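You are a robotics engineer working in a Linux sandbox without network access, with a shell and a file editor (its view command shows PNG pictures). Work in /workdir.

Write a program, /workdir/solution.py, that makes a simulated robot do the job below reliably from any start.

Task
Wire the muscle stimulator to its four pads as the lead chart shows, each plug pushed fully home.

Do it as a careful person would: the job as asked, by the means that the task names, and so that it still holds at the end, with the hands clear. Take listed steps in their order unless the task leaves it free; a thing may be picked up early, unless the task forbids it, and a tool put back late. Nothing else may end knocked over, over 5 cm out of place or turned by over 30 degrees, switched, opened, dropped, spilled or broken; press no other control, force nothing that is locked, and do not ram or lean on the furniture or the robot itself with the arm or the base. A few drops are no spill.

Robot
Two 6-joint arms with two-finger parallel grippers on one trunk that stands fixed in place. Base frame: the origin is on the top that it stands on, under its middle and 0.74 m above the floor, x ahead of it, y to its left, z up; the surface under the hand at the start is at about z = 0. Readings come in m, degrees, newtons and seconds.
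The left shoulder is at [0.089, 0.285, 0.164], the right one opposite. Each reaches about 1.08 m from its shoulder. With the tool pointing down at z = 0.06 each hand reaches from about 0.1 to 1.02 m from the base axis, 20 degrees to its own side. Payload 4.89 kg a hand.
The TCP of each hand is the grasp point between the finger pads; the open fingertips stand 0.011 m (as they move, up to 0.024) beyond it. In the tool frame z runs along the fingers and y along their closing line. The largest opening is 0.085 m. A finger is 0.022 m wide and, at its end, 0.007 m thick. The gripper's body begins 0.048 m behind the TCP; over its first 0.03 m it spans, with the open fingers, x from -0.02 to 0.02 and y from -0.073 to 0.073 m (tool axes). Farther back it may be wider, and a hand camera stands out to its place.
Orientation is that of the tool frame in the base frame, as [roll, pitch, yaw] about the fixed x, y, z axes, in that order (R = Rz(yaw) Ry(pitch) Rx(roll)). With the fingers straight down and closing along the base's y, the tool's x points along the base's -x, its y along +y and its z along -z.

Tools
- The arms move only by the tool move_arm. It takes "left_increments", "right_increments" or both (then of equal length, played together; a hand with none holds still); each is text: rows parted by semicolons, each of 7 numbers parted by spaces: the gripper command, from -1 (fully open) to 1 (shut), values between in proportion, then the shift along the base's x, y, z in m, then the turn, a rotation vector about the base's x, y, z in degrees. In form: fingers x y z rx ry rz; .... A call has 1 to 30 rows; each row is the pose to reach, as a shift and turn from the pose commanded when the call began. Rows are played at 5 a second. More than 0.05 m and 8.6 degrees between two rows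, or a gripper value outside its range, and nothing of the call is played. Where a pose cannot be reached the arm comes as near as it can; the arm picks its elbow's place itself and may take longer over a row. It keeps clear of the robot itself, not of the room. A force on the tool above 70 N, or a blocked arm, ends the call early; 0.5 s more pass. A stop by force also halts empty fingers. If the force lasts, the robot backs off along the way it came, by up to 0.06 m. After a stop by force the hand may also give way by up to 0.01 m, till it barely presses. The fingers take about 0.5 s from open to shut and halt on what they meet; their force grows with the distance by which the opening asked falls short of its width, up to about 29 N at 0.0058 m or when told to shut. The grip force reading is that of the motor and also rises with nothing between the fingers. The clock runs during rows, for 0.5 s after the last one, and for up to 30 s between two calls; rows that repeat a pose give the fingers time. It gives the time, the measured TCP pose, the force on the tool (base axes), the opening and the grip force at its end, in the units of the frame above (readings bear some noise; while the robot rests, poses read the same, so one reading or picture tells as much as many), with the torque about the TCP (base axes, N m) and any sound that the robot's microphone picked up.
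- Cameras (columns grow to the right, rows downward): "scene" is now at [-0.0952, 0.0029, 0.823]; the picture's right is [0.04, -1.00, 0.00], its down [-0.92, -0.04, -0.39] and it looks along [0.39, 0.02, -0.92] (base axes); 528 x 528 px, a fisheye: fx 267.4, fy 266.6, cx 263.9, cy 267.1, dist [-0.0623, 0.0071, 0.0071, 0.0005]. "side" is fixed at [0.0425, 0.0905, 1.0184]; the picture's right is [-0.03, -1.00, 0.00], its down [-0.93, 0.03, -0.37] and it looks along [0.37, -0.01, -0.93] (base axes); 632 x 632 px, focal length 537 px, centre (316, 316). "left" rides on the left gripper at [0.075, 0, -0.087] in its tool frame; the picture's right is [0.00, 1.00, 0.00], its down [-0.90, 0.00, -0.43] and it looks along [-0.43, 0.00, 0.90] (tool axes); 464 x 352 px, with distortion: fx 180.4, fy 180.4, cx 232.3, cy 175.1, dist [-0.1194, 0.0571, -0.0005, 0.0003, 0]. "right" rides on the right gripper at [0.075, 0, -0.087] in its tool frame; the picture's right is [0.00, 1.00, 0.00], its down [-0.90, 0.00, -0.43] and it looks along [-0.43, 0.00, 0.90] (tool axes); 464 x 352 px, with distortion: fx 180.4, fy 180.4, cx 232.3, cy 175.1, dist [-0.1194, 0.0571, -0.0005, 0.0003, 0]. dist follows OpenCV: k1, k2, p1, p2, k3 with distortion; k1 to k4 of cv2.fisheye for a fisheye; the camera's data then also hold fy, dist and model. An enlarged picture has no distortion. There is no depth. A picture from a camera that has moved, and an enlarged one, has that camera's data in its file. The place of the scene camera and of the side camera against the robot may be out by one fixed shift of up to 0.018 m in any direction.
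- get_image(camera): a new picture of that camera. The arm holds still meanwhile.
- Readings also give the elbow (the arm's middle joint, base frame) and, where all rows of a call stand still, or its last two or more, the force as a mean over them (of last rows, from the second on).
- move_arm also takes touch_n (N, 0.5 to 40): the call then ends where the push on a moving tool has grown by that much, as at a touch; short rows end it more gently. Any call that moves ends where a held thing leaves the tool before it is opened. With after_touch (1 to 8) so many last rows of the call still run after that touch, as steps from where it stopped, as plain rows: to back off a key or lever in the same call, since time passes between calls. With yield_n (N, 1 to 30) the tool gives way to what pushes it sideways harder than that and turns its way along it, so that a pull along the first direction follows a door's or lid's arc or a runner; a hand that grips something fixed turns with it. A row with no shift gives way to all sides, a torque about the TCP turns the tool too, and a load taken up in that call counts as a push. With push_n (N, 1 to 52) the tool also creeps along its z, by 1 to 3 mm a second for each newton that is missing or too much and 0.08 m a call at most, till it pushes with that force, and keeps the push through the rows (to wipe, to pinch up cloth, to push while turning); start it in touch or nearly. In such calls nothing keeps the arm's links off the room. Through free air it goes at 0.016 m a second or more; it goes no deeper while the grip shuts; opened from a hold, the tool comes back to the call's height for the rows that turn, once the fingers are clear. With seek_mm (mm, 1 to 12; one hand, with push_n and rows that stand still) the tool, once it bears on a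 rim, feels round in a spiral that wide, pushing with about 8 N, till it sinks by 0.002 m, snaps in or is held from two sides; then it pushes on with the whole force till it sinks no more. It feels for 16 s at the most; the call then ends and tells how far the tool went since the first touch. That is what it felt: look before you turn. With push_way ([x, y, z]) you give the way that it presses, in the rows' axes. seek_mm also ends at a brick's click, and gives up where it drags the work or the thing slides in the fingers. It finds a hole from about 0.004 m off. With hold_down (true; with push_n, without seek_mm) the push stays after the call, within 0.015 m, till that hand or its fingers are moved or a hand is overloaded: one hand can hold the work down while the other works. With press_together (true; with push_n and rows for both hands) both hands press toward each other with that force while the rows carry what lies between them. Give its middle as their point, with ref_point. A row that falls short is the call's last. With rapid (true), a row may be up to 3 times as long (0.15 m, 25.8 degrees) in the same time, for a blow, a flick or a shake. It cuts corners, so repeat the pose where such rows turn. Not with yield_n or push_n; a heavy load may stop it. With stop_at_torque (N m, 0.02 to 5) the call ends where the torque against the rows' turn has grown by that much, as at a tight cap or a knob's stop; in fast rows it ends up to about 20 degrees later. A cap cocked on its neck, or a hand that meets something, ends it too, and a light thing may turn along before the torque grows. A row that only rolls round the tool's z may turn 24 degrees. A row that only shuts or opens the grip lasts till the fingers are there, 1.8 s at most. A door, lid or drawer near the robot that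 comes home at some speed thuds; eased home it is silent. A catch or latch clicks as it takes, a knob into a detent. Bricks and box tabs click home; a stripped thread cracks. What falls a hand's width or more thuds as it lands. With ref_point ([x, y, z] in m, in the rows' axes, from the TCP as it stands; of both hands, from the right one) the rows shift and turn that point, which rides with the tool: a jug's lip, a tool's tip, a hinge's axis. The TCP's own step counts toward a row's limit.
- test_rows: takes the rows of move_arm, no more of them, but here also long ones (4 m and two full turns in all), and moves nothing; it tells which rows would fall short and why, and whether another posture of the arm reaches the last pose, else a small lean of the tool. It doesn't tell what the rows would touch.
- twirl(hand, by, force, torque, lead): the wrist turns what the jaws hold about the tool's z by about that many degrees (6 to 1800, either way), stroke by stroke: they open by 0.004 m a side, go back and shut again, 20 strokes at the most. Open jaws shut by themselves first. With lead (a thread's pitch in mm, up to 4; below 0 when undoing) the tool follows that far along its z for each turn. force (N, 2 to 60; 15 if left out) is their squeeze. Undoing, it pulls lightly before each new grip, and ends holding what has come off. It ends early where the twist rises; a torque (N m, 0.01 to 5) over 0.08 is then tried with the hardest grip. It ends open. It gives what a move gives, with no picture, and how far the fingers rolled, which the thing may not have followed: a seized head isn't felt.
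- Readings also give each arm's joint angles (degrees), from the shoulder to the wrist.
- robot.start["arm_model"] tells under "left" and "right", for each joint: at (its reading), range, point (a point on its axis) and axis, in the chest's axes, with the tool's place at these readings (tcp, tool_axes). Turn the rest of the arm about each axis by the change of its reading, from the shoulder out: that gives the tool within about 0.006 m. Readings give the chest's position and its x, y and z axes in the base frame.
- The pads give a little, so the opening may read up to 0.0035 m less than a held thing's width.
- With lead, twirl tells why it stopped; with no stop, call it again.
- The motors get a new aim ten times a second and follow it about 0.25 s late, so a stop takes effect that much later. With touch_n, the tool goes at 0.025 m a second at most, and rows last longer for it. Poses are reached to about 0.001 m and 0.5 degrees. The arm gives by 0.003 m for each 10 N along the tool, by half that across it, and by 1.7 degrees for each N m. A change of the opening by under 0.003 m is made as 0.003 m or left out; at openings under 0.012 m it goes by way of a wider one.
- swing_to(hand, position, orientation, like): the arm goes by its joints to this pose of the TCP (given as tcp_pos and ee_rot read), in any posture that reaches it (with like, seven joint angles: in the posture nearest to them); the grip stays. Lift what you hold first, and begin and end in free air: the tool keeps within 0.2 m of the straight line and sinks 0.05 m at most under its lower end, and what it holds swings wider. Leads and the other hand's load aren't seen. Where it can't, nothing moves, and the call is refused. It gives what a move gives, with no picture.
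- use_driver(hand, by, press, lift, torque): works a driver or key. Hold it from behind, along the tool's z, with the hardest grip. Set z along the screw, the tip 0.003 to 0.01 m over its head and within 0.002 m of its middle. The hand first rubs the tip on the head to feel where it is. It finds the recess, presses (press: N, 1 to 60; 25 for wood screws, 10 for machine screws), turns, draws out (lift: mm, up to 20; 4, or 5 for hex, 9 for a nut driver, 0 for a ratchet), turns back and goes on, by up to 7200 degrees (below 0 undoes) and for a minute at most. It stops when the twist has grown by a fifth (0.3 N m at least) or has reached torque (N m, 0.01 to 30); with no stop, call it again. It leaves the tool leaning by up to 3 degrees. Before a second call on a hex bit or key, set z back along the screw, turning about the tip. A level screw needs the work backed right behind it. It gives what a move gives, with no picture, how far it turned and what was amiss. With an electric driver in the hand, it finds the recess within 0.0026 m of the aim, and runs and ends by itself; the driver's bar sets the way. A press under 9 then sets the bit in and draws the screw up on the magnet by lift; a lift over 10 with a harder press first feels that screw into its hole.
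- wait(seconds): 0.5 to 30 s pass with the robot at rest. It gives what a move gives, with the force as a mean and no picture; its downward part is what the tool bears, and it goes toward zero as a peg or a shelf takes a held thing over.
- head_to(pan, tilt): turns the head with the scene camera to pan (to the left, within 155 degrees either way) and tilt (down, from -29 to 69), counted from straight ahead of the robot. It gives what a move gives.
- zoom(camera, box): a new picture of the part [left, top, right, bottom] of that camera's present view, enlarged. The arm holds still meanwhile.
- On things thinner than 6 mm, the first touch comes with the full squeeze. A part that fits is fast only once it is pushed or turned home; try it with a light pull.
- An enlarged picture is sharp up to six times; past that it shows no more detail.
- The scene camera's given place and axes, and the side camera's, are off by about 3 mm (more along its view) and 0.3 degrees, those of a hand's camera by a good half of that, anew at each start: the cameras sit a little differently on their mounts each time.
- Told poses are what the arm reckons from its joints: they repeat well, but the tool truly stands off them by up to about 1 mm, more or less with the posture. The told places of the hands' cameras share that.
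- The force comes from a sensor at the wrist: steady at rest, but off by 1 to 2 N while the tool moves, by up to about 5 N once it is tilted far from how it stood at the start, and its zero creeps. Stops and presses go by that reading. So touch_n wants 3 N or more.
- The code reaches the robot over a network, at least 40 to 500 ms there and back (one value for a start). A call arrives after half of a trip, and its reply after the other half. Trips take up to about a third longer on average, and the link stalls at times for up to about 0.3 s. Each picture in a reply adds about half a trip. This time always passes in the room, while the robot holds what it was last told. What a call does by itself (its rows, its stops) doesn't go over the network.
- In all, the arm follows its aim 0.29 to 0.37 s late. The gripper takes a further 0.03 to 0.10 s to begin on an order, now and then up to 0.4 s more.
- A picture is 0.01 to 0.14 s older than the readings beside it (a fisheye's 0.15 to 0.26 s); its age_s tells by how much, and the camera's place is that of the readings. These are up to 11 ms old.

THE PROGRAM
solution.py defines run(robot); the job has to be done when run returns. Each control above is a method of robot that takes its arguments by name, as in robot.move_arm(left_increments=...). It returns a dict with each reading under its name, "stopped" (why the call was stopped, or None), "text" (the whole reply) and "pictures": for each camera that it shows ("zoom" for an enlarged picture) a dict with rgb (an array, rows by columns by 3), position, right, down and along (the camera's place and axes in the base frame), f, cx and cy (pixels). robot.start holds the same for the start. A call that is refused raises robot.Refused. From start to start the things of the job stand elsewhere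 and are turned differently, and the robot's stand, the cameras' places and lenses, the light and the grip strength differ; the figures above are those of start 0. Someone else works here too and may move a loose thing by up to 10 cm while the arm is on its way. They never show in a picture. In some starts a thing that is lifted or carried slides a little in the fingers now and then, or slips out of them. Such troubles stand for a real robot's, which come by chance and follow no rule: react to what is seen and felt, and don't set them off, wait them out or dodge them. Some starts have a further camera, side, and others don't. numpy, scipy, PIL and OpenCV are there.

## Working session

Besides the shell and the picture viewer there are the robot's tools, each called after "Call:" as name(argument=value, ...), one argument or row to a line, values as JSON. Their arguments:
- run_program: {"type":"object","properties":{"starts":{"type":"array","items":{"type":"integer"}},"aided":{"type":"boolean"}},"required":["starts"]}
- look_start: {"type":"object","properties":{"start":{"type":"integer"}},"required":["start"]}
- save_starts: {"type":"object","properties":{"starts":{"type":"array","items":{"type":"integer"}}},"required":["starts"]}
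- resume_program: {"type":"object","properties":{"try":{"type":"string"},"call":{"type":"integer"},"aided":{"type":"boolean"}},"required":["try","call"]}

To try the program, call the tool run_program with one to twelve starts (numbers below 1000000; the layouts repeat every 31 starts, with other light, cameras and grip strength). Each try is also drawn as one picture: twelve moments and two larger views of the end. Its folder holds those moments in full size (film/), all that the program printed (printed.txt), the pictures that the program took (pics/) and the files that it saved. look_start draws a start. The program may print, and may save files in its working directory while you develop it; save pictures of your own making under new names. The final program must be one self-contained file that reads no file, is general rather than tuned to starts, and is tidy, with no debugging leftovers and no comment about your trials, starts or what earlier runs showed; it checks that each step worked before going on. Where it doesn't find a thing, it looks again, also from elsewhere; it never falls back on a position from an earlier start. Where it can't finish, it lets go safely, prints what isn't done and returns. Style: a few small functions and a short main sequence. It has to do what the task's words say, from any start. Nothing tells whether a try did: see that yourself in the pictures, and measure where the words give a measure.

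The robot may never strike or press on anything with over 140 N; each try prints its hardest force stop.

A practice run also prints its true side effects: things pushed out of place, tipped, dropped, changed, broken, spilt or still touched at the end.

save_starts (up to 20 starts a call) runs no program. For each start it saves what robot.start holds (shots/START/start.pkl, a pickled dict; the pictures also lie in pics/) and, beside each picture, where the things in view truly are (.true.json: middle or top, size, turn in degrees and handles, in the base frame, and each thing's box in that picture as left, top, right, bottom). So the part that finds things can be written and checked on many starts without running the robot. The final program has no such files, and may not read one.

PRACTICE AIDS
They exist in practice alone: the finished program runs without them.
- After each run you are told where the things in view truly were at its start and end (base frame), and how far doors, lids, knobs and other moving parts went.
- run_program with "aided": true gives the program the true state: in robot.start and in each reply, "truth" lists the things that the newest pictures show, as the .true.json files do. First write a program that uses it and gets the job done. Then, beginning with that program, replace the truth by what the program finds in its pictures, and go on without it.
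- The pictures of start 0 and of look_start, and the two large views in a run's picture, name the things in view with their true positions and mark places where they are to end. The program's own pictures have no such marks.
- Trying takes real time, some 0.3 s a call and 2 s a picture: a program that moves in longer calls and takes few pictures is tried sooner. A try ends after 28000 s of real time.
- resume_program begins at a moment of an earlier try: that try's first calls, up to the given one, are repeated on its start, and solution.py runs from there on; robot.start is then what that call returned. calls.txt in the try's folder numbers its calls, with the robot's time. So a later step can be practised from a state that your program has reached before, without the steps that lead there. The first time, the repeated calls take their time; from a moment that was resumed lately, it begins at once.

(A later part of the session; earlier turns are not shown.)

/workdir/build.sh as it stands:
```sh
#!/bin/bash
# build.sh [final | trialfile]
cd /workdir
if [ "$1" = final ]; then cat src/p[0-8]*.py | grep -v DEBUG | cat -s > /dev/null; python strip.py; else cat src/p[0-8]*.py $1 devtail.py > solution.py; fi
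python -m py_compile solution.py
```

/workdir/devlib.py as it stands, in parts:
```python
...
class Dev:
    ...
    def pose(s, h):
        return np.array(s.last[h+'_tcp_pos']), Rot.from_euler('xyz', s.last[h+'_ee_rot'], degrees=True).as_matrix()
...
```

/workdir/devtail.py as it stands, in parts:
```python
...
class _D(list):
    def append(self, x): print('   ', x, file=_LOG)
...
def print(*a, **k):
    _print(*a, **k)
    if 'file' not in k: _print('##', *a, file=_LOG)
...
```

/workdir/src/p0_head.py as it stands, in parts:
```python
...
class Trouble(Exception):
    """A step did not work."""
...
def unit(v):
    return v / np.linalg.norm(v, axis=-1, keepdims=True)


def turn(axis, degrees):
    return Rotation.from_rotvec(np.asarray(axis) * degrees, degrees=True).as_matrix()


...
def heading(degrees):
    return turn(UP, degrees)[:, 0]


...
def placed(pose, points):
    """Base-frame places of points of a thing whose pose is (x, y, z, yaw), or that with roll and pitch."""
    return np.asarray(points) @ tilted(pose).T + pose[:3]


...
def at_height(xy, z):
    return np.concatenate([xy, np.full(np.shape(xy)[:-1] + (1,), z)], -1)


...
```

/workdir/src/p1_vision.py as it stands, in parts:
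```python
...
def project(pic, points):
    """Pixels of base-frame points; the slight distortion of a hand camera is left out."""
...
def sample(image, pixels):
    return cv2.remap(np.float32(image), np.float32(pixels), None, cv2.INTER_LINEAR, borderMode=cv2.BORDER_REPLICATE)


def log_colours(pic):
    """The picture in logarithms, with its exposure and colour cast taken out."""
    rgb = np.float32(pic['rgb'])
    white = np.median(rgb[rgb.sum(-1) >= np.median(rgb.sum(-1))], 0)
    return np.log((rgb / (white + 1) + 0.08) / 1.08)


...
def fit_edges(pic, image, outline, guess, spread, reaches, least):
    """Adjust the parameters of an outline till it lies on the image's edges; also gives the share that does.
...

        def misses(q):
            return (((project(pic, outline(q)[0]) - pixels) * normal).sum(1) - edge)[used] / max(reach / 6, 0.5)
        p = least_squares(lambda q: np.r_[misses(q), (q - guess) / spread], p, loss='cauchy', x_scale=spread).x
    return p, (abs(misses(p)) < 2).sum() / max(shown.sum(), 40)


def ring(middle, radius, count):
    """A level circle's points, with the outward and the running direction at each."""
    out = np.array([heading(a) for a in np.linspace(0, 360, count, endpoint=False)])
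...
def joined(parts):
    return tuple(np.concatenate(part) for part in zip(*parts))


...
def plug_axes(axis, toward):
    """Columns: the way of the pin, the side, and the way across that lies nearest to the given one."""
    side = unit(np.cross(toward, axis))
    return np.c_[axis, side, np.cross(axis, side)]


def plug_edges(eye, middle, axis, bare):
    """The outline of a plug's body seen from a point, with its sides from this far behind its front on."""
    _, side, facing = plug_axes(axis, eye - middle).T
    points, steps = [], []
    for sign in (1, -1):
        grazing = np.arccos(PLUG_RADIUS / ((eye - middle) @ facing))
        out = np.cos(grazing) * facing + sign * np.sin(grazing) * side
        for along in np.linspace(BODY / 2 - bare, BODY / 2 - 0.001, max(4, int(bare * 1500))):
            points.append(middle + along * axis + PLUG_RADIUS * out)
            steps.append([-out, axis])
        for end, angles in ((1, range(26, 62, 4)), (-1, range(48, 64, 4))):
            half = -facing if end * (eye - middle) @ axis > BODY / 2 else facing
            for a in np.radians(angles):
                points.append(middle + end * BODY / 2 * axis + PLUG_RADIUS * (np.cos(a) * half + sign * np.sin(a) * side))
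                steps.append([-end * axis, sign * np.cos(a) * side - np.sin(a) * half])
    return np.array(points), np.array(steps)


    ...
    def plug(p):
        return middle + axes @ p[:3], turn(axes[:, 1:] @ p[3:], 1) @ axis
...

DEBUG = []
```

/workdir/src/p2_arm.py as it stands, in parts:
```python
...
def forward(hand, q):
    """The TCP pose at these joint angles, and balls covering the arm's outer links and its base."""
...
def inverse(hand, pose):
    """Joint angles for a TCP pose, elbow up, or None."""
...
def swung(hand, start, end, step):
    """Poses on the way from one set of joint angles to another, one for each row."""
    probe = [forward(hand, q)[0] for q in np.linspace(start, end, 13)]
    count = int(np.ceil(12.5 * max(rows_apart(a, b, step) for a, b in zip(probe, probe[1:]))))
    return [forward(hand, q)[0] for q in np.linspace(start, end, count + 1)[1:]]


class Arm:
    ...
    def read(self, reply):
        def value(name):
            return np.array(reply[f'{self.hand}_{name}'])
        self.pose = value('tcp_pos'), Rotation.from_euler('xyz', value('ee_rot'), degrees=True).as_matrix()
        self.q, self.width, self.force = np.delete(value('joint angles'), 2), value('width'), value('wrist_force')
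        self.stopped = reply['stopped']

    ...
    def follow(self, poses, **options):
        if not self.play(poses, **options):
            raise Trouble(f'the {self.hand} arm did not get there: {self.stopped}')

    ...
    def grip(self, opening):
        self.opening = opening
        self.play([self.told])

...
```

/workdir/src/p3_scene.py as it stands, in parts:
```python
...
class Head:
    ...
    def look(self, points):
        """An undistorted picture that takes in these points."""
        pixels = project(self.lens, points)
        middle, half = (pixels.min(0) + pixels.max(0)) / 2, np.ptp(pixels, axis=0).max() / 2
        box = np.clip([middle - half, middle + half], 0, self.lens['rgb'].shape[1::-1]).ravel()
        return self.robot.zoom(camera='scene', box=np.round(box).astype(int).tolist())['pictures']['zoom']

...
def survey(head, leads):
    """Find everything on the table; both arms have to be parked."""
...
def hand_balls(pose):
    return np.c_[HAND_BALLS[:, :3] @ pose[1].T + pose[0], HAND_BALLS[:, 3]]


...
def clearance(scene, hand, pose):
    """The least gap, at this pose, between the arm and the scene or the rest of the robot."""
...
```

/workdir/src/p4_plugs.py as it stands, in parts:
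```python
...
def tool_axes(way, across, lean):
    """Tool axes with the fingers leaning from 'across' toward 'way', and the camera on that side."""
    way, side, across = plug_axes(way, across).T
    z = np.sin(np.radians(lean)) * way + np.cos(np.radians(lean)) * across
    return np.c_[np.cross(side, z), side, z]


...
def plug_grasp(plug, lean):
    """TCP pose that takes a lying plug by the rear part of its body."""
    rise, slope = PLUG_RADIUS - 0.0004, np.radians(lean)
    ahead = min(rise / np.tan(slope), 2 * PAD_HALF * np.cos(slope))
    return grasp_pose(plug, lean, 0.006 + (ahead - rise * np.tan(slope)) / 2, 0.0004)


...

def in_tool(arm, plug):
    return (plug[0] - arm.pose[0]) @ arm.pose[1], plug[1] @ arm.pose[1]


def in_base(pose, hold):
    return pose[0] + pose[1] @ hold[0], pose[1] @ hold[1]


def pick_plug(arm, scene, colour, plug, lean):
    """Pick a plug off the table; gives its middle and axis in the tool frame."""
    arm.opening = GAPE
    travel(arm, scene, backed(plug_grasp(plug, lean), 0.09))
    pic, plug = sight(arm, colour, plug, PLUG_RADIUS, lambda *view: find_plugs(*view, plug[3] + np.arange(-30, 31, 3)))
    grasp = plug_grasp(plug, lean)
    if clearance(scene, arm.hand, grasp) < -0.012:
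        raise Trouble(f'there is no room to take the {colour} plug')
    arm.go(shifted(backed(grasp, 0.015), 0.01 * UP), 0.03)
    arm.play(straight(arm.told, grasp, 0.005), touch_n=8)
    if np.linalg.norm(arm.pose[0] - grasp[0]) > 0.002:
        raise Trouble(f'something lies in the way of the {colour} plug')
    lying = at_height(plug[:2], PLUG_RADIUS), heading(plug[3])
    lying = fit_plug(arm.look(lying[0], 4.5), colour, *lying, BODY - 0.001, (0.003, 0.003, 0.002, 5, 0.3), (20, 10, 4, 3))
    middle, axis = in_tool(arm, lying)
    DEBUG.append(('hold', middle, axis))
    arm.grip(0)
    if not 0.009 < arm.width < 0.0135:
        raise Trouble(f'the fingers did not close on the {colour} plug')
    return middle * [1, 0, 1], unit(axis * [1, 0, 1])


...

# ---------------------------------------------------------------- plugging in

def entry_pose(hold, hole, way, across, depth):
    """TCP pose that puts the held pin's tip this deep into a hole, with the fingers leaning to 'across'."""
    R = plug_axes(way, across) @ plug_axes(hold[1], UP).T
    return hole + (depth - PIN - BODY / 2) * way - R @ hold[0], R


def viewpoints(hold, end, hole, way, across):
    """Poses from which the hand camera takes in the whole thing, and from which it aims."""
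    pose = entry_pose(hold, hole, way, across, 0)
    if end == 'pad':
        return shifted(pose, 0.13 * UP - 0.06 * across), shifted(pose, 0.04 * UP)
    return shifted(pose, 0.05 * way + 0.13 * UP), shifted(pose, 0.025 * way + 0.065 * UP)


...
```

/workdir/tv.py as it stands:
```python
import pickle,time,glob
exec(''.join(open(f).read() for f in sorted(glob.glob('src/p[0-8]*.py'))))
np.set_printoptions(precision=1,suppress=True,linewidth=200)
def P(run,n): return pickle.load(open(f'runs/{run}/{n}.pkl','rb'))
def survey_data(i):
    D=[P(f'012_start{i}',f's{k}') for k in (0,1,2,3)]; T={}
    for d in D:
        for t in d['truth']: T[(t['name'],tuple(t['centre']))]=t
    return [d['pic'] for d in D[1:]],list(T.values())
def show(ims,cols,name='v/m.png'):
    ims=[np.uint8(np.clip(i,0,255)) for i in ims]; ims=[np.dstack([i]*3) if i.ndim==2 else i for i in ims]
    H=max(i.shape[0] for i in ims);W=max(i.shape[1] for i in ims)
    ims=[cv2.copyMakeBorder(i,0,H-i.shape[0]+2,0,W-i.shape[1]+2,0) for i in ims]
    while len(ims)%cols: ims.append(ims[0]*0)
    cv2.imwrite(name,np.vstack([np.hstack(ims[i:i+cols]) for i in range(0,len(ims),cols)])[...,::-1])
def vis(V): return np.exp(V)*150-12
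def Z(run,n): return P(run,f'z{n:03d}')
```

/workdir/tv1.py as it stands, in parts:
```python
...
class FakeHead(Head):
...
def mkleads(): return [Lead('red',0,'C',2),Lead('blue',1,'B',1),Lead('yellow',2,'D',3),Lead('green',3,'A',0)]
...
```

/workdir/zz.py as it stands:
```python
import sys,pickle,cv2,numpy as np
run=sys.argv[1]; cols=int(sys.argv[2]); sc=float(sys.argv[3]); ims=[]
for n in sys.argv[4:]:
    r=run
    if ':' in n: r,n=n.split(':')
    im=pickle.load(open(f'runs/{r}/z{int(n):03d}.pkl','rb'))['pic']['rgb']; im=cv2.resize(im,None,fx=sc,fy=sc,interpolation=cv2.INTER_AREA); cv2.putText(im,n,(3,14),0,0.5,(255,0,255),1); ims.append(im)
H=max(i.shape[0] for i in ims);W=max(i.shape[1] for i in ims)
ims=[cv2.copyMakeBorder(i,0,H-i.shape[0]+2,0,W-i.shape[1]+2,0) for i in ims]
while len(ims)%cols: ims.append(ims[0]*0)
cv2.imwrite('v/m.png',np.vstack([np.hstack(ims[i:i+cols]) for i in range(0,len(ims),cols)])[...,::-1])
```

```bash
cd /workdir; cat runs/016_start11/log.txt | cut -c1-200 | tail -n +22 | grep -v '^[0-9]* t[0-9]* find_hole' | head -70; python zz.py 016_start11 4 0.8 9 10 11 12 13 14 16 18
```

```text
    ('pad', np.float32(0.8))
    ('output', np.float32(0.61))
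## red pad (array([  0.183,  -0.053,   0.   , 170.   ]), 43)
13 t18 travel<pick_plug<wire_end r [ 0.2323 -0.0154  0.236 ] [174, -33, -166] F [1.6, 1.3, 1.4] w 0.0252 0.1 
14 t20 travel<pick_plug<wire_end r [ 0.2573 -0.0657  0.0914] [180, -43, 170] F [2.5, 0.9, 1.4] w 0.0252 0.0 
15 z009 look<sight<pick_plug right real 33
16 t22 pick_plug<wire_end<trial r [ 0.2037 -0.0519  0.0463] [-180, -43, 173] F [2.3, 0.4, 2.3] w 0.0252 0.1 
17 t23 pick_plug<wire_end<trial r [ 0.1934 -0.05    0.0249] [-180, -43, 173] F [2.1, 0.9, 1.4] w 0.0252 0.1 
18 z010 look<pick_plug<wire_end right real 37
    ('plug', np.float64(0.97), [-0.81, -0.47, -4.11, 1.03, -0.01])
    ('hold', array([-0.0057, -0.0003,  0.0261]), array([ 0.7214, -0.0005,  0.6925]))
19 t24 grip<pick_plug<wire_end r [ 0.1935 -0.0501  0.0251] [-180, -43, 173] F [2.4, 1.0, 2.3] w 0.0119 24.4 
20 t26 wire_end<trial<run r [ 0.1929 -0.0504  0.1052] [-180, -43, 173] F [2.5, 0.5, 0.9] w 0.0119 24.6 
21 z011 look<check_hold<wire_end right real 46
    ('plug', np.float64(0.8), [-0.55, -1.12, 0.09, 0.09, -0.5])
22 t31 travel<carry<wire_end r [0.2779 0.1116 0.1779] [155, 38, -77] F [2.6, -0.5, 1.1] w 0.0119 24.4 
23 t32 travel<carry<wire_end r [0.2891 0.1413 0.1996] [-180, 46, -44] F [2.7, -0.5, 1.9] w 0.0119 24.3 
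24 z012 look<carry<wire_end right real 69
    ('pad', np.float32(0.62))
    ('flat', np.float64(0.92), array([ 0.2583,  0.1551, -0.0011, -3.6174, -0.0563, -0.2961]))
26 z013 look<find_hole<wire_end right real 76
    ('flat', np.float64(0.87), array([ 0.2581,  0.1549, -0.0007, -3.6266,  0.0436, -0.2467]))
27 z014 look<check_hold<find_hole right real 77
    ('plug', np.float64(0.82), [-0.47, -0.61, 0.37, 0.09, 0.28])
    ('peck', 'red', 'pad', (0, 0), np.float64(1.5), (array([-0.0061,  0.0017,  0.0251]), array([0.7192, 0.0039, 0.6948])))
33 z015 look<find_hole<wire_end right real 97
    ('flat', np.float64(0.91), array([ 0.2581,  0.1549, -0.001 , -3.5895,  0.0507, -0.2319]))
34 z016 look<check_hold<find_hole right real 98
    ('plug', np.float64(0.89), [0.4, 0.38, -0.03, 0.01, -0.64])
    ('peck', 'red', 'pad', (0, 1.3), np.float64(1.4), (array([-0.0058,  0.0013,  0.0254]), array([0.7191, 0.0151, 0.6947])))
40 z017 look<find_hole<wire_end right real 117
    ('flat', np.float64(0.92), array([ 0.2578,  0.1547, -0.0008, -3.5516,  0.0134, -0.1966]))
41 z018 look<check_hold<find_hole right real 118
    ('plug', np.float64(0.84), [-0.28, -0.5, -0.04, 0.02, 0.4])
    ('peck', 'red', 'pad', (0, -1.3), np.float64(0.4), (array([-0.006 ,  0.0018,  0.0252]), array([0.719 , 0.0081, 0.695 ])))
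47 z019 look<find_hole<wire_end right real 138
    ('flat', np.float64(0.89), array([ 0.2579,  0.1547, -0.0009, -3.5808,  0.0118, -0.1835]))
48 z020 look<check_hold<find_hole right real 139
    ('plug', np.float64(0.89), [-0.15, 0.08, 0.14, 0.01, -0.53])
    ('peck', 'red', 'pad', (1.3, 0), np.float64(1.4), (array([-0.006 ,  0.0018,  0.025 ]), array([0.7188, 0.0173, 0.695 ])))
54 z021 look<find_hole<wire_end right real 160
    ('flat', np.float64(0.91), array([ 0.258 ,  0.1548, -0.0009, -3.6006,  0.0412, -0.2531]))
55 z022 look<check_hold<find_hole right real 161
    ('plug', np.float64(0.91), [0.21, -0.03, -0.36, -0.04, 0.05])
    ('peck', 'red', 'pad', (-1.3, 0), np.float64(0.4), (array([-0.0061,  0.0018,  0.0254]), array([0.7192, 0.0165, 0.6946])))
61 z023 look<find_hole<wire_end right real 180
    ('flat', np.float64(0.91), array([ 0.2582,  0.1547, -0.0009, -3.5747, -0.0073, -0.1894]))
62 z024 look<check_hold<find_hole right real 181
    ('plug', np.float64(0.86), [-0.22, 0.26, 0.58, 0.03, -0.09])
    ('peck', 'red', 'pad', (0, 2.6), np.float64(1.6), (array([-0.0059,  0.0015,  0.0249]), array([0.7188, 0.018 , 0.695 ])))
68 z025 look<find_hole<wire_end right real 202
    ('flat', np.float64(0.91), array([ 0.2581,  0.1547, -0.0009, -3.6113,  0.0451, -0.2201]))
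69 z026 look<check_hold<find_hole right real 203
    ('plug', np.float64(0.86), [0.33, -0.33, -0.12, -0.05, -0.05])
    ('peck', 'red', 'pad', (0, -2.6), np.float64(0.4), (array([-0.0057,  0.0019,  0.0252]), array([0.7194, 0.019 , 0.6943])))
75 z027 look<find_hole<wire_end right real 223
    ('flat', np.float64(0.9), array([ 0.258 ,  0.1547, -0.0009, -3.5702,  0.009 , -0.1678]))
76 z028 look<check_hold<find_hole right real 224
    ('plug', np.float64(0.86), [-0.45, 0.21, -0.25, -0.03, 0.3])
    ('peck', 'red', 'pad', (1.3, 1.7), np.float64(4.1), (array([-0.0062,  0.0016,  0.025 ]), array([0.7198, 0.0137, 0.6941])))
80 t82 push_home<wire_end<trial r [0.24   0.1884 0.0538] [-179, 46, -43] F [2.3, -3.0, 15.4] w 0.0119 24.7 
    ('pushed', np.float64(14.0))
81 t83 push_home<wire_end<trial r [0.24   0.1885 0.0538] [-179, 46, -44] F [2.8, -0.5, 2.9] w 0.0119 24.6 
82 z029 look<wire_end<trial right real 242
    790.1
83 t84 grip<let_go<wire_end r [0.2401 0.1884 0.0538] [-179, 46, -44] F [2.8, -0.3, 1.6] w 0.0259 0.1 
84 t86 let_go<wire_end<trial r [0.2605 0.1678 0.1414] [-179, 46, -44] F [3.5, 0.2, 1.2] w 0.0259 0.2 
85 t91 travel<park<trial r [-0.0162 -0.0925  0.6171] [171, 9, -85] F [1.5, -0.2, 0.9] w 0.0259 0.0 
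86 t93 travel<park<trial r [-0.0396 -0.2125  0.6716] [180, 0, -100] F [0.6, 0.4, 0.2] w 0.0259 0.0 
87 z030 look<look_over<survey scene real 259
```

View /workdir/v/m.png

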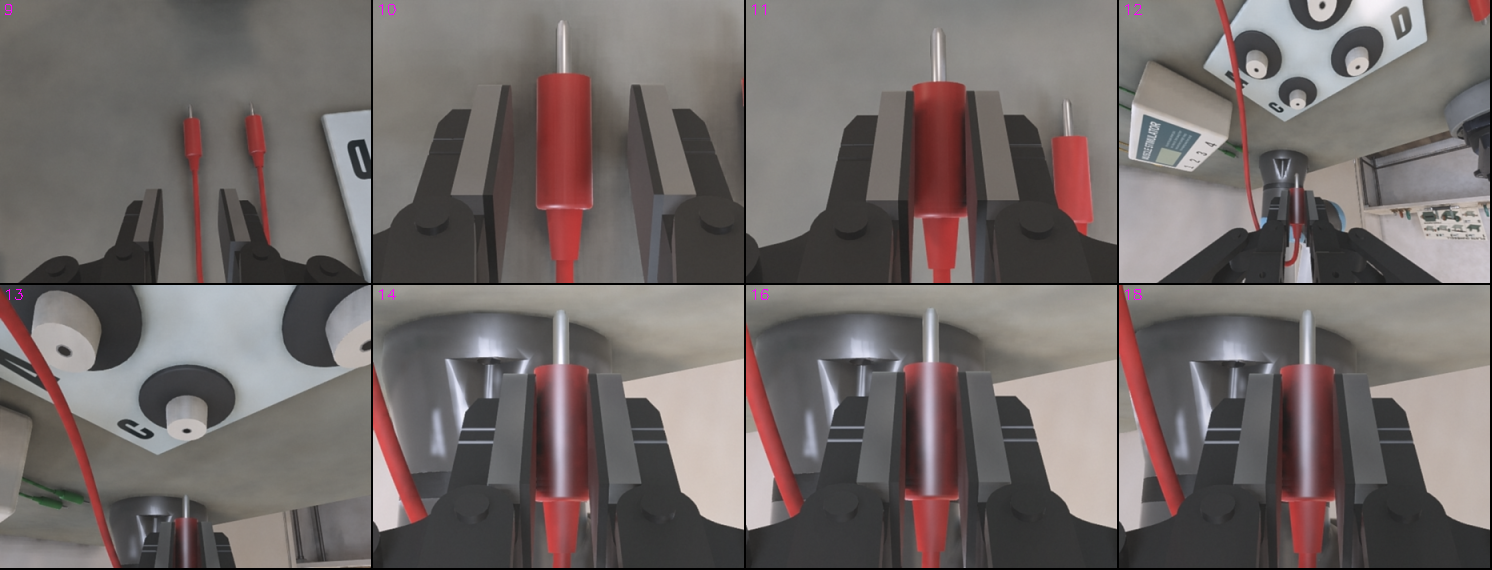

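```bash
cd /workdir; cat >> tv.py <<'E'
def scene_of(run,n,seated={}):
    from tv1 import FakeHead,mkleads
    leads=mkleads()
    for l in leads: l.seated=set(seated.get(l.colour,()))
    chart=[z for z in (Z(run,k) for k in range(1,6)) if z['who'].startswith('look<look_at_chart')][-1]['pic']
    pics=[Z(run,n+k)['pic'] for k in range(3)]
    return survey(FakeHead(pics,chart),leads),pics
def gaps(scene,hand,pose):
    q=inverse(hand,pose)
    if q is None: return None
    (_, links, base), tool = forward(hand, q), hand_balls(pose); balls = np.vstack([tool, links])
    g=[scene.wall - 0.005 - (balls[:, 1] + balls[:, 3]).max(), np.subtract(*np.vstack([tool[~FINGER_BALLS], links])[:, 2:].T).min() + 0.01]
    for tree, top in scene.obstacles: g.append((np.hypot(tree.query(balls[:, :2])[0], np.maximum(balls[:, 2] - top, 0)) - balls[:, 3]).min())
    for ours, theirs, kept in ((balls[:len(tool) + 6], base, 0.036), (tool, links[-9:], 0.03),(tool, links[8:14], 0.03), (balls, FIXED_BALLS[hand], 0.03)):
        g.append((cdist(ours[:, :3], theirs[:, :3]) - ours[:, 3:] - theirs[:, 3]).min() - kept)
    return np.round(q).astype(int).tolist(),np.round(np.array(g)*1e3).astype(int).tolist()
E
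tail -22 runs/016_start11/log.txt | cut -c1-180 | tail -9; python - <<'E'
from tv import *
sc,pics=scene_of('016_start11',30,{'red':['pad']}); lead=sc.leads[0]
hold=(np.array([0.004,0,0.0165]),np.array([np.cos(.21),0,np.sin(.21)]))
hole,way=sc.hole(lead,'output'); print(hole*1e3)
for a in (-20,0,20,40):
    ac=turn(way,a)@-UP
    print(a,ac)
    for p in [entry_pose(hold,hole,way,ac,d) for d in (0.01,)]+list(viewpoints(hold,'output',hole,way,ac)): print('   ',p[0]*1e3,gaps(sc,'right',p))
t=time.time()
for k in range(100): clearance(sc,'right',p)
print((time.time()-t)*10,'ms')
E
```

```text
93 t103 pick_plug<wire_end<trial r [0.1974 0.0125 0.0507] [-180, -12, -173] F [1.8, 0.4, 0.8] w 0.0259 0.1 
94 t104 pick_plug<wire_end<trial r [0.194  0.0125 0.0257] [180, -12, -173] F [1.3, 0.8, 0.7] w 0.0259 0.0 
95 z034 look<pick_plug<wire_end right real 278
    ('plug', np.float64(1.0), [-0.93, -0.22, -4.46, -2.07, -1.98])
    ('hold', array([ 0.0039, -0.    ,  0.0256]), array([0.9839, 0.0344, 0.1756]))
96 t106 grip<pick_plug<wire_end r [0.1941 0.0125 0.0262] [180, -12, -173] F [1.0, 0.9, 0.1] w 0.0119 24.9 
97 t107 wire_end<trial<run r [0.1939 0.012  0.1057] [180, -12, -173] F [0.9, 0.5, 0.3] w 0.0119 24.7 
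98 z035 look<check_hold<wire_end right real 287
    ('plug', np.float64(0.98), [0.02, -1.18, -1.04, 0.0, -0.1])
[287. 464.  36.]
-20 [ 0.  -0.3 -0.9]
    [261.6 469.2  50.4] None
    [301.6 469.2 180.4] None
    [276.6 469.2 115.4] None
0 [ 0.  0. -1.]
    [261.6 464.   51.3] ([72, 69, 26, 99, 101, -109], [302, 59, 140, 11, 168, 205, 172, 652, 370, 137, -42])
    [301.6 464.  181.3] None
    [276.6 464.  116.3] ([71, 70, 15, 89, 101, -110], [302, 124, 135, 21, 199, 238, 210, 665, 364, 133, -37])
20 [ 0.   0.3 -0.9]
    [261.6 458.8  50.4] ([70, 56, 59, 138, 95, -109], [334, 51, 145, 11, 135, 164, 123, 570, 369, 139, -28])
    [301.6 458.8 180.4] ([67, 51, 49, 123, 94, -111], [334, 160, 159, 78, 231, 252, 224, 599, 375, 143, -7])
    [276.6 458.8 115.4] ([69, 53, 55, 131, 94, -110], [334, 116, 155, 15, 181, 206, 185, 580, 373, 141, -16])
40 [ 0.   0.6 -0.8]
    [261.6 454.2  47.7] ([68, 55, 75, 171, 87, -107], [349, 41, 142, 11, 105, 90, 39, 502, 339, 126, -14])
    [301.6 454.2 177.7] ([65, 46, 69, 156, 85, -109], [349, 164, 133, 73, 202, 219, 171, 528, 355, 136, 11])
    [276.6 454.2 112.7] ([67, 50, 73, 164, 87, -108], [349, 106, 132, 10, 148, 155, 105, 514, 347, 131, -3])
0.8357691764831543 ms
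```

```bash
cd /workdir; cat > t5.py <<'E'
def trial(robot):
    arms = {hand: Arm(robot, hand) for hand in MIRROR}
    for arm in arms.values():
        arm.opening = 0.012
        arm.follow(swung(arm.hand, arm.q, PARK, 0.045))
    arm = arms['right']
    arm.follow(swung('right', arm.q, inverse('right', (np.array([0.36, 0.25, 0.25]), tool_axes(X, turn(X, 30) @ -UP, 5))), 0.045))
    out = open('res.txt', 'w')
    for sx, sy in ((0.25, 0.3), (0.25, 0.42), (0.27, 0.5), (0.25, 0.56), (0.30, 0.56)):
        for lean in (0, 12):
            for roll in (0, 15, 30, 45, 55):
                hold = (np.array([0.005, 0, 0.018]), np.array([np.cos(np.radians(lean)), 0, np.sin(np.radians(lean))]))
                p, R = pose = entry_pose(hold, np.array([sx, sy, 0.036]), X, turn(X, roll) @ -UP, -0.008)
                q = inverse('right', pose)
                if q is None: continue
                _, links, base = forward('right', q); balls = np.vstack([hand_balls(pose), links]); F = FIXED_BALLS['right']
                G = cdist(balls[:, :3], F[:, :3]) - balls[:, 3:] - F[:, 3]
                row = [0.7, *(p - arm.told[0]), *Rotation.from_matrix(R @ arm.told[1].T).as_rotvec(degrees=True)]
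                r = robot.test_rows(right_increments=' '.join(f'{v:.4f}' for v in row))
                print(sx, sy, lean, roll, q.round()[:3], 'post', round(G[:, -17:].min() * 1e3), 'arm', round(G[:, :-17].min() * 1e3), r['text'][:230].replace('\n', ' '), file=out)
    out.close()
E
./build.sh t5.py
```

```text
(no output)
```

Call:
run_program(
  starts=[0],
)

```text
start 0: the program ran to its end; ended at 30 s after 44 calls; force stops 0; side effects: none; picture: runs/017_start0/film.png
truly, at the start (base frame, m): red lead middle [0.336, -0.224, 0.004]; red plug middle [0.204, -0.156, 0.006], turned -102.0 degrees; red plug middle [0.191, -0.2, 0.006], turned -96.0 degrees; blue lead middle [0.369, -0.201, 0.003]; blue plug middle [0.235, -0.242, 0.006], turned -51.0 degrees; blue plug middle [0.243, -0.296, 0.006], turned -70.0 degrees; yellow lead middle [0.317, 0.358, 0.002]; yellow plug middle [0.168, 0.355, 0.006], turned -79.0 degrees; yellow plug middle [0.177, 0.309, 0.006], turned -79.0 degrees; green lead middle [0.437, 0.442, 0.003]; green plug middle [0.29, 0.415, 0.006], turned -70.0 degrees; green plug middle [0.307, 0.37, 0.006], turned -73.0 degrees; lead chart middle [0.585, -0.091, 0.089], turned -85.0 degrees; muscle stimulator middle [0.37, 0.195, 0.037], turned -82.0 degrees; leaflet middle [0.881, -0.23, 0.133], turned 90.0 degrees
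truly, at the end (base frame, m): red lead middle [0.336, -0.224, 0.004]; red plug middle [0.204, -0.156, 0.006], turned -102.0 degrees; red plug middle [0.191, -0.2, 0.006], turned -96.0 degrees; blue lead middle [0.369, -0.201, 0.003]; blue plug middle [0.235, -0.242, 0.006], turned -51.0 degrees; blue plug middle [0.243, -0.296, 0.006], turned -70.0 degrees; yellow lead middle [0.317, 0.358, 0.002]; yellow plug middle [0.168, 0.355, 0.006], turned -79.0 degrees; yellow plug middle [0.177, 0.309, 0.006], turned -79.0 degrees; green lead middle [0.437, 0.442, 0.003]; green plug middle [0.29, 0.415, 0.006], turned -70.0 degrees; green plug middle [0.307, 0.37, 0.006], turned -73.0 degrees; muscle stimulator middle [0.37, 0.195, 0.037], turned -82.0 degrees; pad board middle [0.195, 0.085, 0.014], turned -93.0 degrees
```

```bash
cd /workdir; cut -c1-150 runs/017_start0/res.txt
```

```text
0.25 0.3 0 0 [68. 41. 78.] post 41 arm 82 every row is in reach
0.25 0.3 0 15 [66. 36. 92.] post 61 arm 92 every row is in reach
0.25 0.3 0 30 [ 63.  35. 103.] post 71 arm 99 every row is in reach
0.25 0.3 0 45 [ 61.  39. 111.] post 71 arm 100 every row is in reach
0.25 0.3 0 55 [ 59.  44. 113.] post 62 arm 101 every row is in reach
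0.25 0.3 12 0 [72. 41. 80.] post 31 arm 66 every row is in reach
0.25 0.3 12 15 [70. 37. 94.] post 50 arm 81 every row is in reach
0.25 0.3 12 30 [ 68.  37. 104.] post 55 arm 93 every row is in reach
0.25 0.3 12 45 [ 66.  40. 111.] post 38 arm 99 every row is in reach
0.25 0.3 12 55 [ 65.  45. 113.] post 20 arm 100 every row is in reach
0.25 0.42 0 0 [71. 58. 45.] post -7 arm 49 every row is in reach
0.25 0.42 0 15 [69. 50. 66.] post 13 arm 52 every row is in reach
0.25 0.42 0 30 [68. 47. 80.] post 26 arm 60 every row is in reach
0.25 0.42 0 45 [66. 49. 89.] post 32 arm 61 every row is in reach
0.25 0.42 0 55 [65. 53. 91.] post 37 arm 62 every row is in reach
0.25 0.42 12 0 [74. 57. 49.] post -27 arm 16 right hand would fall short: row 1 (row 1: the arm would meet the other arm; short by 0.014 m and 1.0 deg
0.25 0.42 12 15 [73. 50. 68.] post -5 arm 23 right hand would fall short: row 1 (row 1: the arm would meet the other arm; short by 0.011 m and 1.0 deg
0.25 0.42 12 30 [72. 48. 81.] post 6 arm 37 every row is in reach
0.25 0.42 12 45 [70. 50. 89.] post 8 arm 43 every row is in reach
0.25 0.42 12 55 [69. 53. 91.] post 9 arm 45 every row is in reach
0.27 0.5 0 15 [70. 64. 40.] post -2 arm 70 every row is in reach
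0.27 0.5 0 30 [68. 58. 59.] post 9 arm 69 every row is in reach
0.27 0.5 0 45 [67. 58. 70.] post 19 arm 63 every row is in reach
0.27 0.5 0 55 [66. 60. 73.] post 27 arm 59 every row is in reach
0.27 0.5 12 15 [73. 63. 43.] post -25 arm 29 every row is in reach
0.27 0.5 12 30 [72. 58. 60.] post -14 arm 29 every row is in reach
0.27 0.5 12 45 [71. 58. 70.] post -7 arm 39 every row is in reach
0.27 0.5 12 55 [70. 61. 73.] post 0 arm 35 right hand would fall short: row 1 (row 1: the arm would meet the robot's body; short by 0.005 m and 0.0 de
0.25 0.56 0 30 [71. 67. 41.] post -11 arm 39 every row is in reach
0.25 0.56 0 45 [70. 65. 55.] post -2 arm 47 every row is in reach
0.25 0.56 0 55 [69. 67. 59.] post 4 arm 45 every row is in reach
0.25 0.56 12 30 [75. 67. 41.] post -36 arm -6 right hand would fall short: row 1 (row 1: the arm would meet the other arm; short by 0.009 m and 0.0 de
0.25 0.56 12 45 [74. 66. 55.] post -29 arm 2 right hand would fall short: row 1 (row 1: the arm would meet the other arm; short by 0.018 m and 1.0 deg
0.25 0.56 12 55 [73. 67. 58.] post -24 arm 7 right hand would fall short: row 1 (row 1: the arm would meet the other arm; short by 0.023 m and 2.0 deg
0.3 0.56 0 30 [68. 69. 36.] post 14 arm 78 every row is in reach
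0.3 0.56 0 45 [67. 66. 51.] post 22 arm 95 every row is in reach
0.3 0.56 0 55 [66. 68. 56.] post 30 arm 92 every row is in reach
0.3 0.56 12 30 [71. 69. 39.] post -10 arm 32 every row is in reach
0.3 0.56 12 45 [70. 67. 52.] post -4 arm 46 every row is in reach
0.3 0.56 12 55 [70. 68. 56.] post 3 arm 55 every row is in reach
```

```bash
cd /workdir; python - <<'E'
s=open('src/p1_vision.py').read()
s=s.replace('''        def misses(q):
            return (((project(pic, outline(q)[0]) - pixels) * normal).sum(1) - edge)[used] / max(reach / 6, 0.5)
        p = least_squares(lambda q: np.r_[misses(q), (q - guess) / spread], p, loss='cauchy', x_scale=spread).x
''','''        def misses(q):
            return (((project(pic, outline(q)[0]) - pixels) * normal).sum(1) - edge)[used] / max(reach / 6, 0.5)

        def costs(q):
            miss = misses(q)
            return np.r_[np.sign(miss) * np.sqrt(np.log1p(miss ** 2)), (q - guess) / spread]
        p = least_squares(costs, p, x_scale=spread, xtol=1e-4, ftol=1e-4).x
''')
old=s[s.index('def plug_edges'):s.index('DEBUG = []')]
new='''def plug_edges(eye, middle, axis, radius):
    """The outline of a plug's body seen from a point: both sides, and both rims beside the pin and the sleeve."""
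    _, side, facing = plug_axes(axis, eye - middle).T
    grazing = np.arccos(radius / ((eye - middle) @ facing))
    parts = []
    for hand in (side, -side):
        out = np.cos(grazing) * facing + np.sin(grazing) * hand
        parts.append((middle + radius * out + np.linspace(-0.45, 0.45, 12)[:, None] * BODY * axis, [[-out, axis]] * 12))
        for way, angles in ((axis, range(26, 62, 3)), (-axis, range(46, 64, 2))):
            half = -facing if (eye - middle) @ way > BODY / 2 else facing
            cos, sin = np.cos(np.radians(angles))[:, None], np.sin(np.radians(angles))[:, None]
            parts.append((middle + BODY / 2 * way + radius * (cos * half + sin * hand),
                          [[-way, along] for along in cos * hand - sin * half]))
    return joined(parts)


def chroma(pic, colour):
    """How much of this colour the picture has, in a measure that blur leaves edges in place in."""
    red, green, blue = np.moveaxis(np.exp(log_colours(pic)), -1, 0)
    amount = ((red - green + 1.155j * (blue - (red + green) / 2)) * np.exp(-1j * np.radians(HUES[colour]))).real
    return amount / np.percentile(amount, 98)


def fit_plug(pic, colour, middle, axis, spread):
    """Exact middle of a plug; spread is how far it may be off: along, aside, toward the camera, in heading."""
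    axes = plug_axes(axis, pic['position'] - middle)

    def outline(p):
        return plug_edges(pic['position'], middle + axes @ p[:3], turn(UP, p[3]) @ axis, PLUG_RADIUS + p[4])
    fitted, share = fit_edges(pic, chroma(pic, colour), outline, np.zeros(5), np.r_[spread, 0.0003], (24, 10, 4, 3), 0.02)
    DEBUG.append(('plug', round(share, 2), fitted * [1e3, 1e3, 1e3, 1, 1e3]))
    if share < 0.35:
        raise Trouble(f'the {colour} plug is not where it should be')
    return middle + axes @ fitted[:3]


def finger_middle(pic, pose, opening):
    """Where along the tool's y the picture shows the middle between the two pads."""
    step, reach = 0.00005, 0.005
    y, z = np.meshgrid(np.arange(-1, 1 + 1e-6, step / (opening / 2 + 0.009 + reach)) * (opening / 2 + 0.009 + reach),
                       np.linspace(-0.008, 0.018, 27))
    faces = sample(log_colours(pic).mean(-1), project(pic, pose[0] + np.dstack([0 * y + PAD_HALF, y, z]) @ pose[1].T))
    edges = np.sqrt(abs(ndimage.gaussian_filter1d(faces.mean(0), 3, order=1)))
    edges -= ndimage.gaussian_filter1d(edges, 20)
    shifts = np.arange(-round(reach / step), round(reach / step) + 1)
    pad = np.arange(round((opening / 2 - 0.0003) / step), round((opening / 2 + 0.0085) / step))
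    middles = len(edges) // 2 + shifts[:, None]
    return shifts[(edges[middles + pad] * edges[middles - pad]).sum(1).argmax()] * step


'''
s=s.replace(old,new)
open('src/p1_vision.py','w').write(s)
s=open('src/p4_plugs.py').read()
old=s[s.index("    lying = at_height(plug[:2]"):s.index('# ---------------------------------------------------------------- plugging in')]
new='''    pic = arm.look(at_height(plug[:2], PLUG_RADIUS), 4.5)
    middle = fit_plug(pic, colour, at_height(plug[:2], PLUG_RADIUS), heading(plug[3]), (0.003, 0.003, 0.002, 5))
    middle, axis = (middle - arm.pose[0]) @ arm.pose[1], unit(np.cross(Y, UP @ arm.pose[1]))
    middle[1] = finger_middle(pic, arm.pose, arm.width)
    DEBUG.append(('hold', middle, axis))
    arm.grip(0)
    return middle, axis * np.sign(axis[0])


def check_hold(arm, colour, hold):
    """How the plug sits in the fingers now."""
    if not 0.009 < arm.width < 0.0135:
        raise Trouble(f'the {colour} plug is not in the fingers')
    middle, axis = in_base(arm.pose, hold)
    pic = arm.look(middle + 0.003 * axis, 4.5)
    DEBUG.append(finger_middle(pic, arm.pose, arm.width))
    slid = (fit_plug(pic, colour, middle, axis, (0.004, 0.001, 0.0002, 0.01)) - middle) @ axis
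    return hold[0] + slid * hold[1], hold[1]


'''
s=s.replace(old,new)
s=s.replace('''def in_tool(arm, plug):
    return (plug[0] - arm.pose[0]) @ arm.pose[1], plug[1] @ arm.pose[1]


''','')
open('src/p4_plugs.py','w').write(s)
E
cat >> tv.py <<'E'
def tcp(z,h='right'): return np.array(z['read'][h+'_tcp_pos']),Rotation.from_euler('xyz',z['read'][h+'_ee_rot'],degrees=True).as_matrix()
E
python - <<'E'
from tv import *
np.set_printoptions(precision=2,suppress=True,linewidth=200)
r='016_start11'
for n,c,yaw in ((10,[0.179,-0.05,0.006],173),(34,[0.187,0.011,0.006],187)):
    z=Z(r,n); p,R=tcp(z); g=plug_grasp(np.array([0,0,0,yaw]),43 if n==10 else 12); c=at_height((p-g[0])[:2],0.006)
    t=time.time(); m=fit_plug(z['pic'],'red',c,heading(yaw),(0.003,0.003,0.002,5)); print(DEBUG.pop(),(m-p)@R*1e3,finger_middle(z['pic'],(p,R),z['read']['right_width'])*1e3,time.time()-t)
    if n==10: hold=((m-p)@R*[1,0,1]+[0,0.001,0],heading(yaw)@R)
for n in (11,14,16,18,20,29,35):
    z=Z(r,n); p,R=tcp(z); m,a=in_base((p,R),hold)
    try: fit_plug(z['pic'],'red',m,a,(0.004,0.001,0.0002,0.01))
    except Trouble: pass
    print(n,DEBUG.pop(),finger_middle(z['pic'],(p,R),z['read']['right_width'])*1e3)
z=Z(r,29); m,a=in_base(tcp(z),hold); hole=placed(np.array([ 0.258 ,  0.1547, -0.0009, -3.5702,  0.009 , -0.1678]),PADS[2]); print((m+0.014*a-hole)@plug_axes(-UP,tcp(z)[1][:,2])*1e3)
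E
```

```text
('plug', np.float64(0.97), array([-0.98,  0.32, -3.05,  0.11, -0.06])) [-5.08 -0.29 25.21] 1.1 0.0685880184173584
('plug', np.float64(1.0), array([-1.26,  0.06, -5.13, -2.05,  0.04])) [ 3.58 -0.04 26.18] 0.95 0.05921125411987305
11 ('plug', np.float64(0.7), array([-0.49,  0.1 , -0.13,  0.  , -0.03])) 1.0
14 ('plug', np.float64(0.8), array([-0.9 , -0.45,  0.12, -0.  , -0.17])) 1.75
16 ('plug', np.float64(0.7), array([-0.51, -0.3 , -0.05, -0.  , -0.02])) 1.4
18 ('plug', np.float64(0.8), array([-0.78, -0.57,  0.02, -0.  , -0.17])) 1.85
20 ('plug', np.float64(0.73), array([-0.94, -0.78, -0.07, -0.  ,  0.08])) 1.85
29 ('plug', np.float64(0.58), array([-0.77, -0.7 , -0.15, -0.  ,  0.15])) 1.75
35 ('plug', np.float64(0.29), array([ 6.07, -0.31,  0.01, -0.  ,  0.43])) 1.2000000000000002
[ 0.98 -0.94  0.51]
```

```bash
cd /workdir; grep -E 'find_hole<wire_end<trial|peck' runs/016_start11/log.txt | cut -c1-130 | awk '{ if ($0 ~ /peck/) {print p2; print p1; print $0} p2=p1; p1=$0 }' | sed 's/find_hole<wire_end<trial r//; s/w 0.0119.*stop/STOP/'; sed -n 31,33p runs/016_start11/calls.txt | cut -c1-600
```

```text
29 t37  [0.2407 0.1874 0.0709] [-180, 46, -44] F [2.6, -0.2, 1.2] w 0.0119 25.2 
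30 t38  [0.2404 0.1877 0.0666] [-180, 46, -44] F [3.1, 0.0, 1.8] STOPped in row 5 (right h
    ('peck', 'red', 'pad', (0, 0), np.float64(1.5), (array([-0.0061,  0.0017,  0.0251]), array([0.7192, 0.0039, 0.6948])))
36 t43  [0.2405 0.1888 0.072 ] [-179, 46, -44] F [2.9, -0.2, 1.1] w 0.0119 25.1 
37 t44  [0.2405 0.1889 0.067 ] [-179, 46, -43] F [1.8, 0.0, 2.5] STOPped in row 5 (right h
    ('peck', 'red', 'pad', (0, 1.3), np.float64(1.4), (array([-0.0058,  0.0013,  0.0254]), array([0.7191, 0.0151, 0.6947])))
43 t49  [0.2414 0.1863 0.0716] [-179, 46, -44] F [2.4, -0.2, 1.9] w 0.0119 25.2 
44 t50  [0.2413 0.1863 0.0679] [-179, 46, -44] F [2.5, -0.1, 3.2] STOPped in row 5 (right 
    ('peck', 'red', 'pad', (0, -1.3), np.float64(0.4), (array([-0.006 ,  0.0018,  0.0252]), array([0.719 , 0.0081, 0.695 ])))
50 t55  [0.2398 0.187  0.0709] [-179, 46, -43] F [2.7, 0.1, 1.8] w 0.0119 24.7 
51 t57  [0.2397 0.1875 0.0666] [-178, 46, -43] F [2.2, 0.2, 1.8] STOPped in row 5 (right h
    ('peck', 'red', 'pad', (1.3, 0), np.float64(1.4), (array([-0.006 ,  0.0018,  0.025 ]), array([0.7188, 0.0173, 0.695 ])))
57 t61  [0.2425 0.187  0.0718] [-179, 46, -43] F [2.8, -1.6, 1.9] w 0.0119 25.6 
58 t63  [0.2425 0.1871 0.0679] [-179, 46, -43] F [2.6, 0.0, 2.8] STOPped in row 5 (right h
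    ('peck', 'red', 'pad', (-1.3, 0), np.float64(0.4), (array([-0.0061,  0.0018,  0.0254]), array([0.7192, 0.0165, 0.6946])))
64 t67  [0.2385 0.1896 0.0712] [-179, 46, -43] F [2.9, -0.9, 2.0] w 0.0119 24.7 
65 t69  [0.2389 0.1895 0.0666] [-179, 46, -43] F [3.2, -1.7, 2.5] STOPped in row 5 (right 
    ('peck', 'red', 'pad', (0, 2.6), np.float64(1.6), (array([-0.0059,  0.0015,  0.0249]), array([0.7188, 0.018 , 0.695 ])))
71 t73  [0.2424 0.1864 0.072 ] [-178, 46, -42] F [3.0, -0.3, 1.1] w 0.0119 24.8 
72 t75  [0.2425 0.1862 0.0678] [-178, 46, -42] F [3.0, -0.2, 3.4] STOPped in row 5 (right 
    ('peck', 'red', 'pad', (0, -2.6), np.float64(0.4), (array([-0.0057,  0.0019,  0.0252]), array([0.7194, 0.019 , 0.6943])))
78 t79  [0.2383 0.1878 0.0708] [-179, 46, -43] F [3.0, -0.6, 1.7] w 0.0119 25.0 
79 t81  [0.239  0.1881 0.0638] [-178, 46, -43] F [4.6, 2.0, 6.1] w 0.0119 25.0 
    ('peck', 'red', 'pad', (1.3, 1.7), np.float64(4.1), (array([-0.0062,  0.0016,  0.025 ]), array([0.7198, 0.0137, 0.6941])))
31 39.6 s move_arm
32 40.5 s move_arm
33 40.5 s zoom
```

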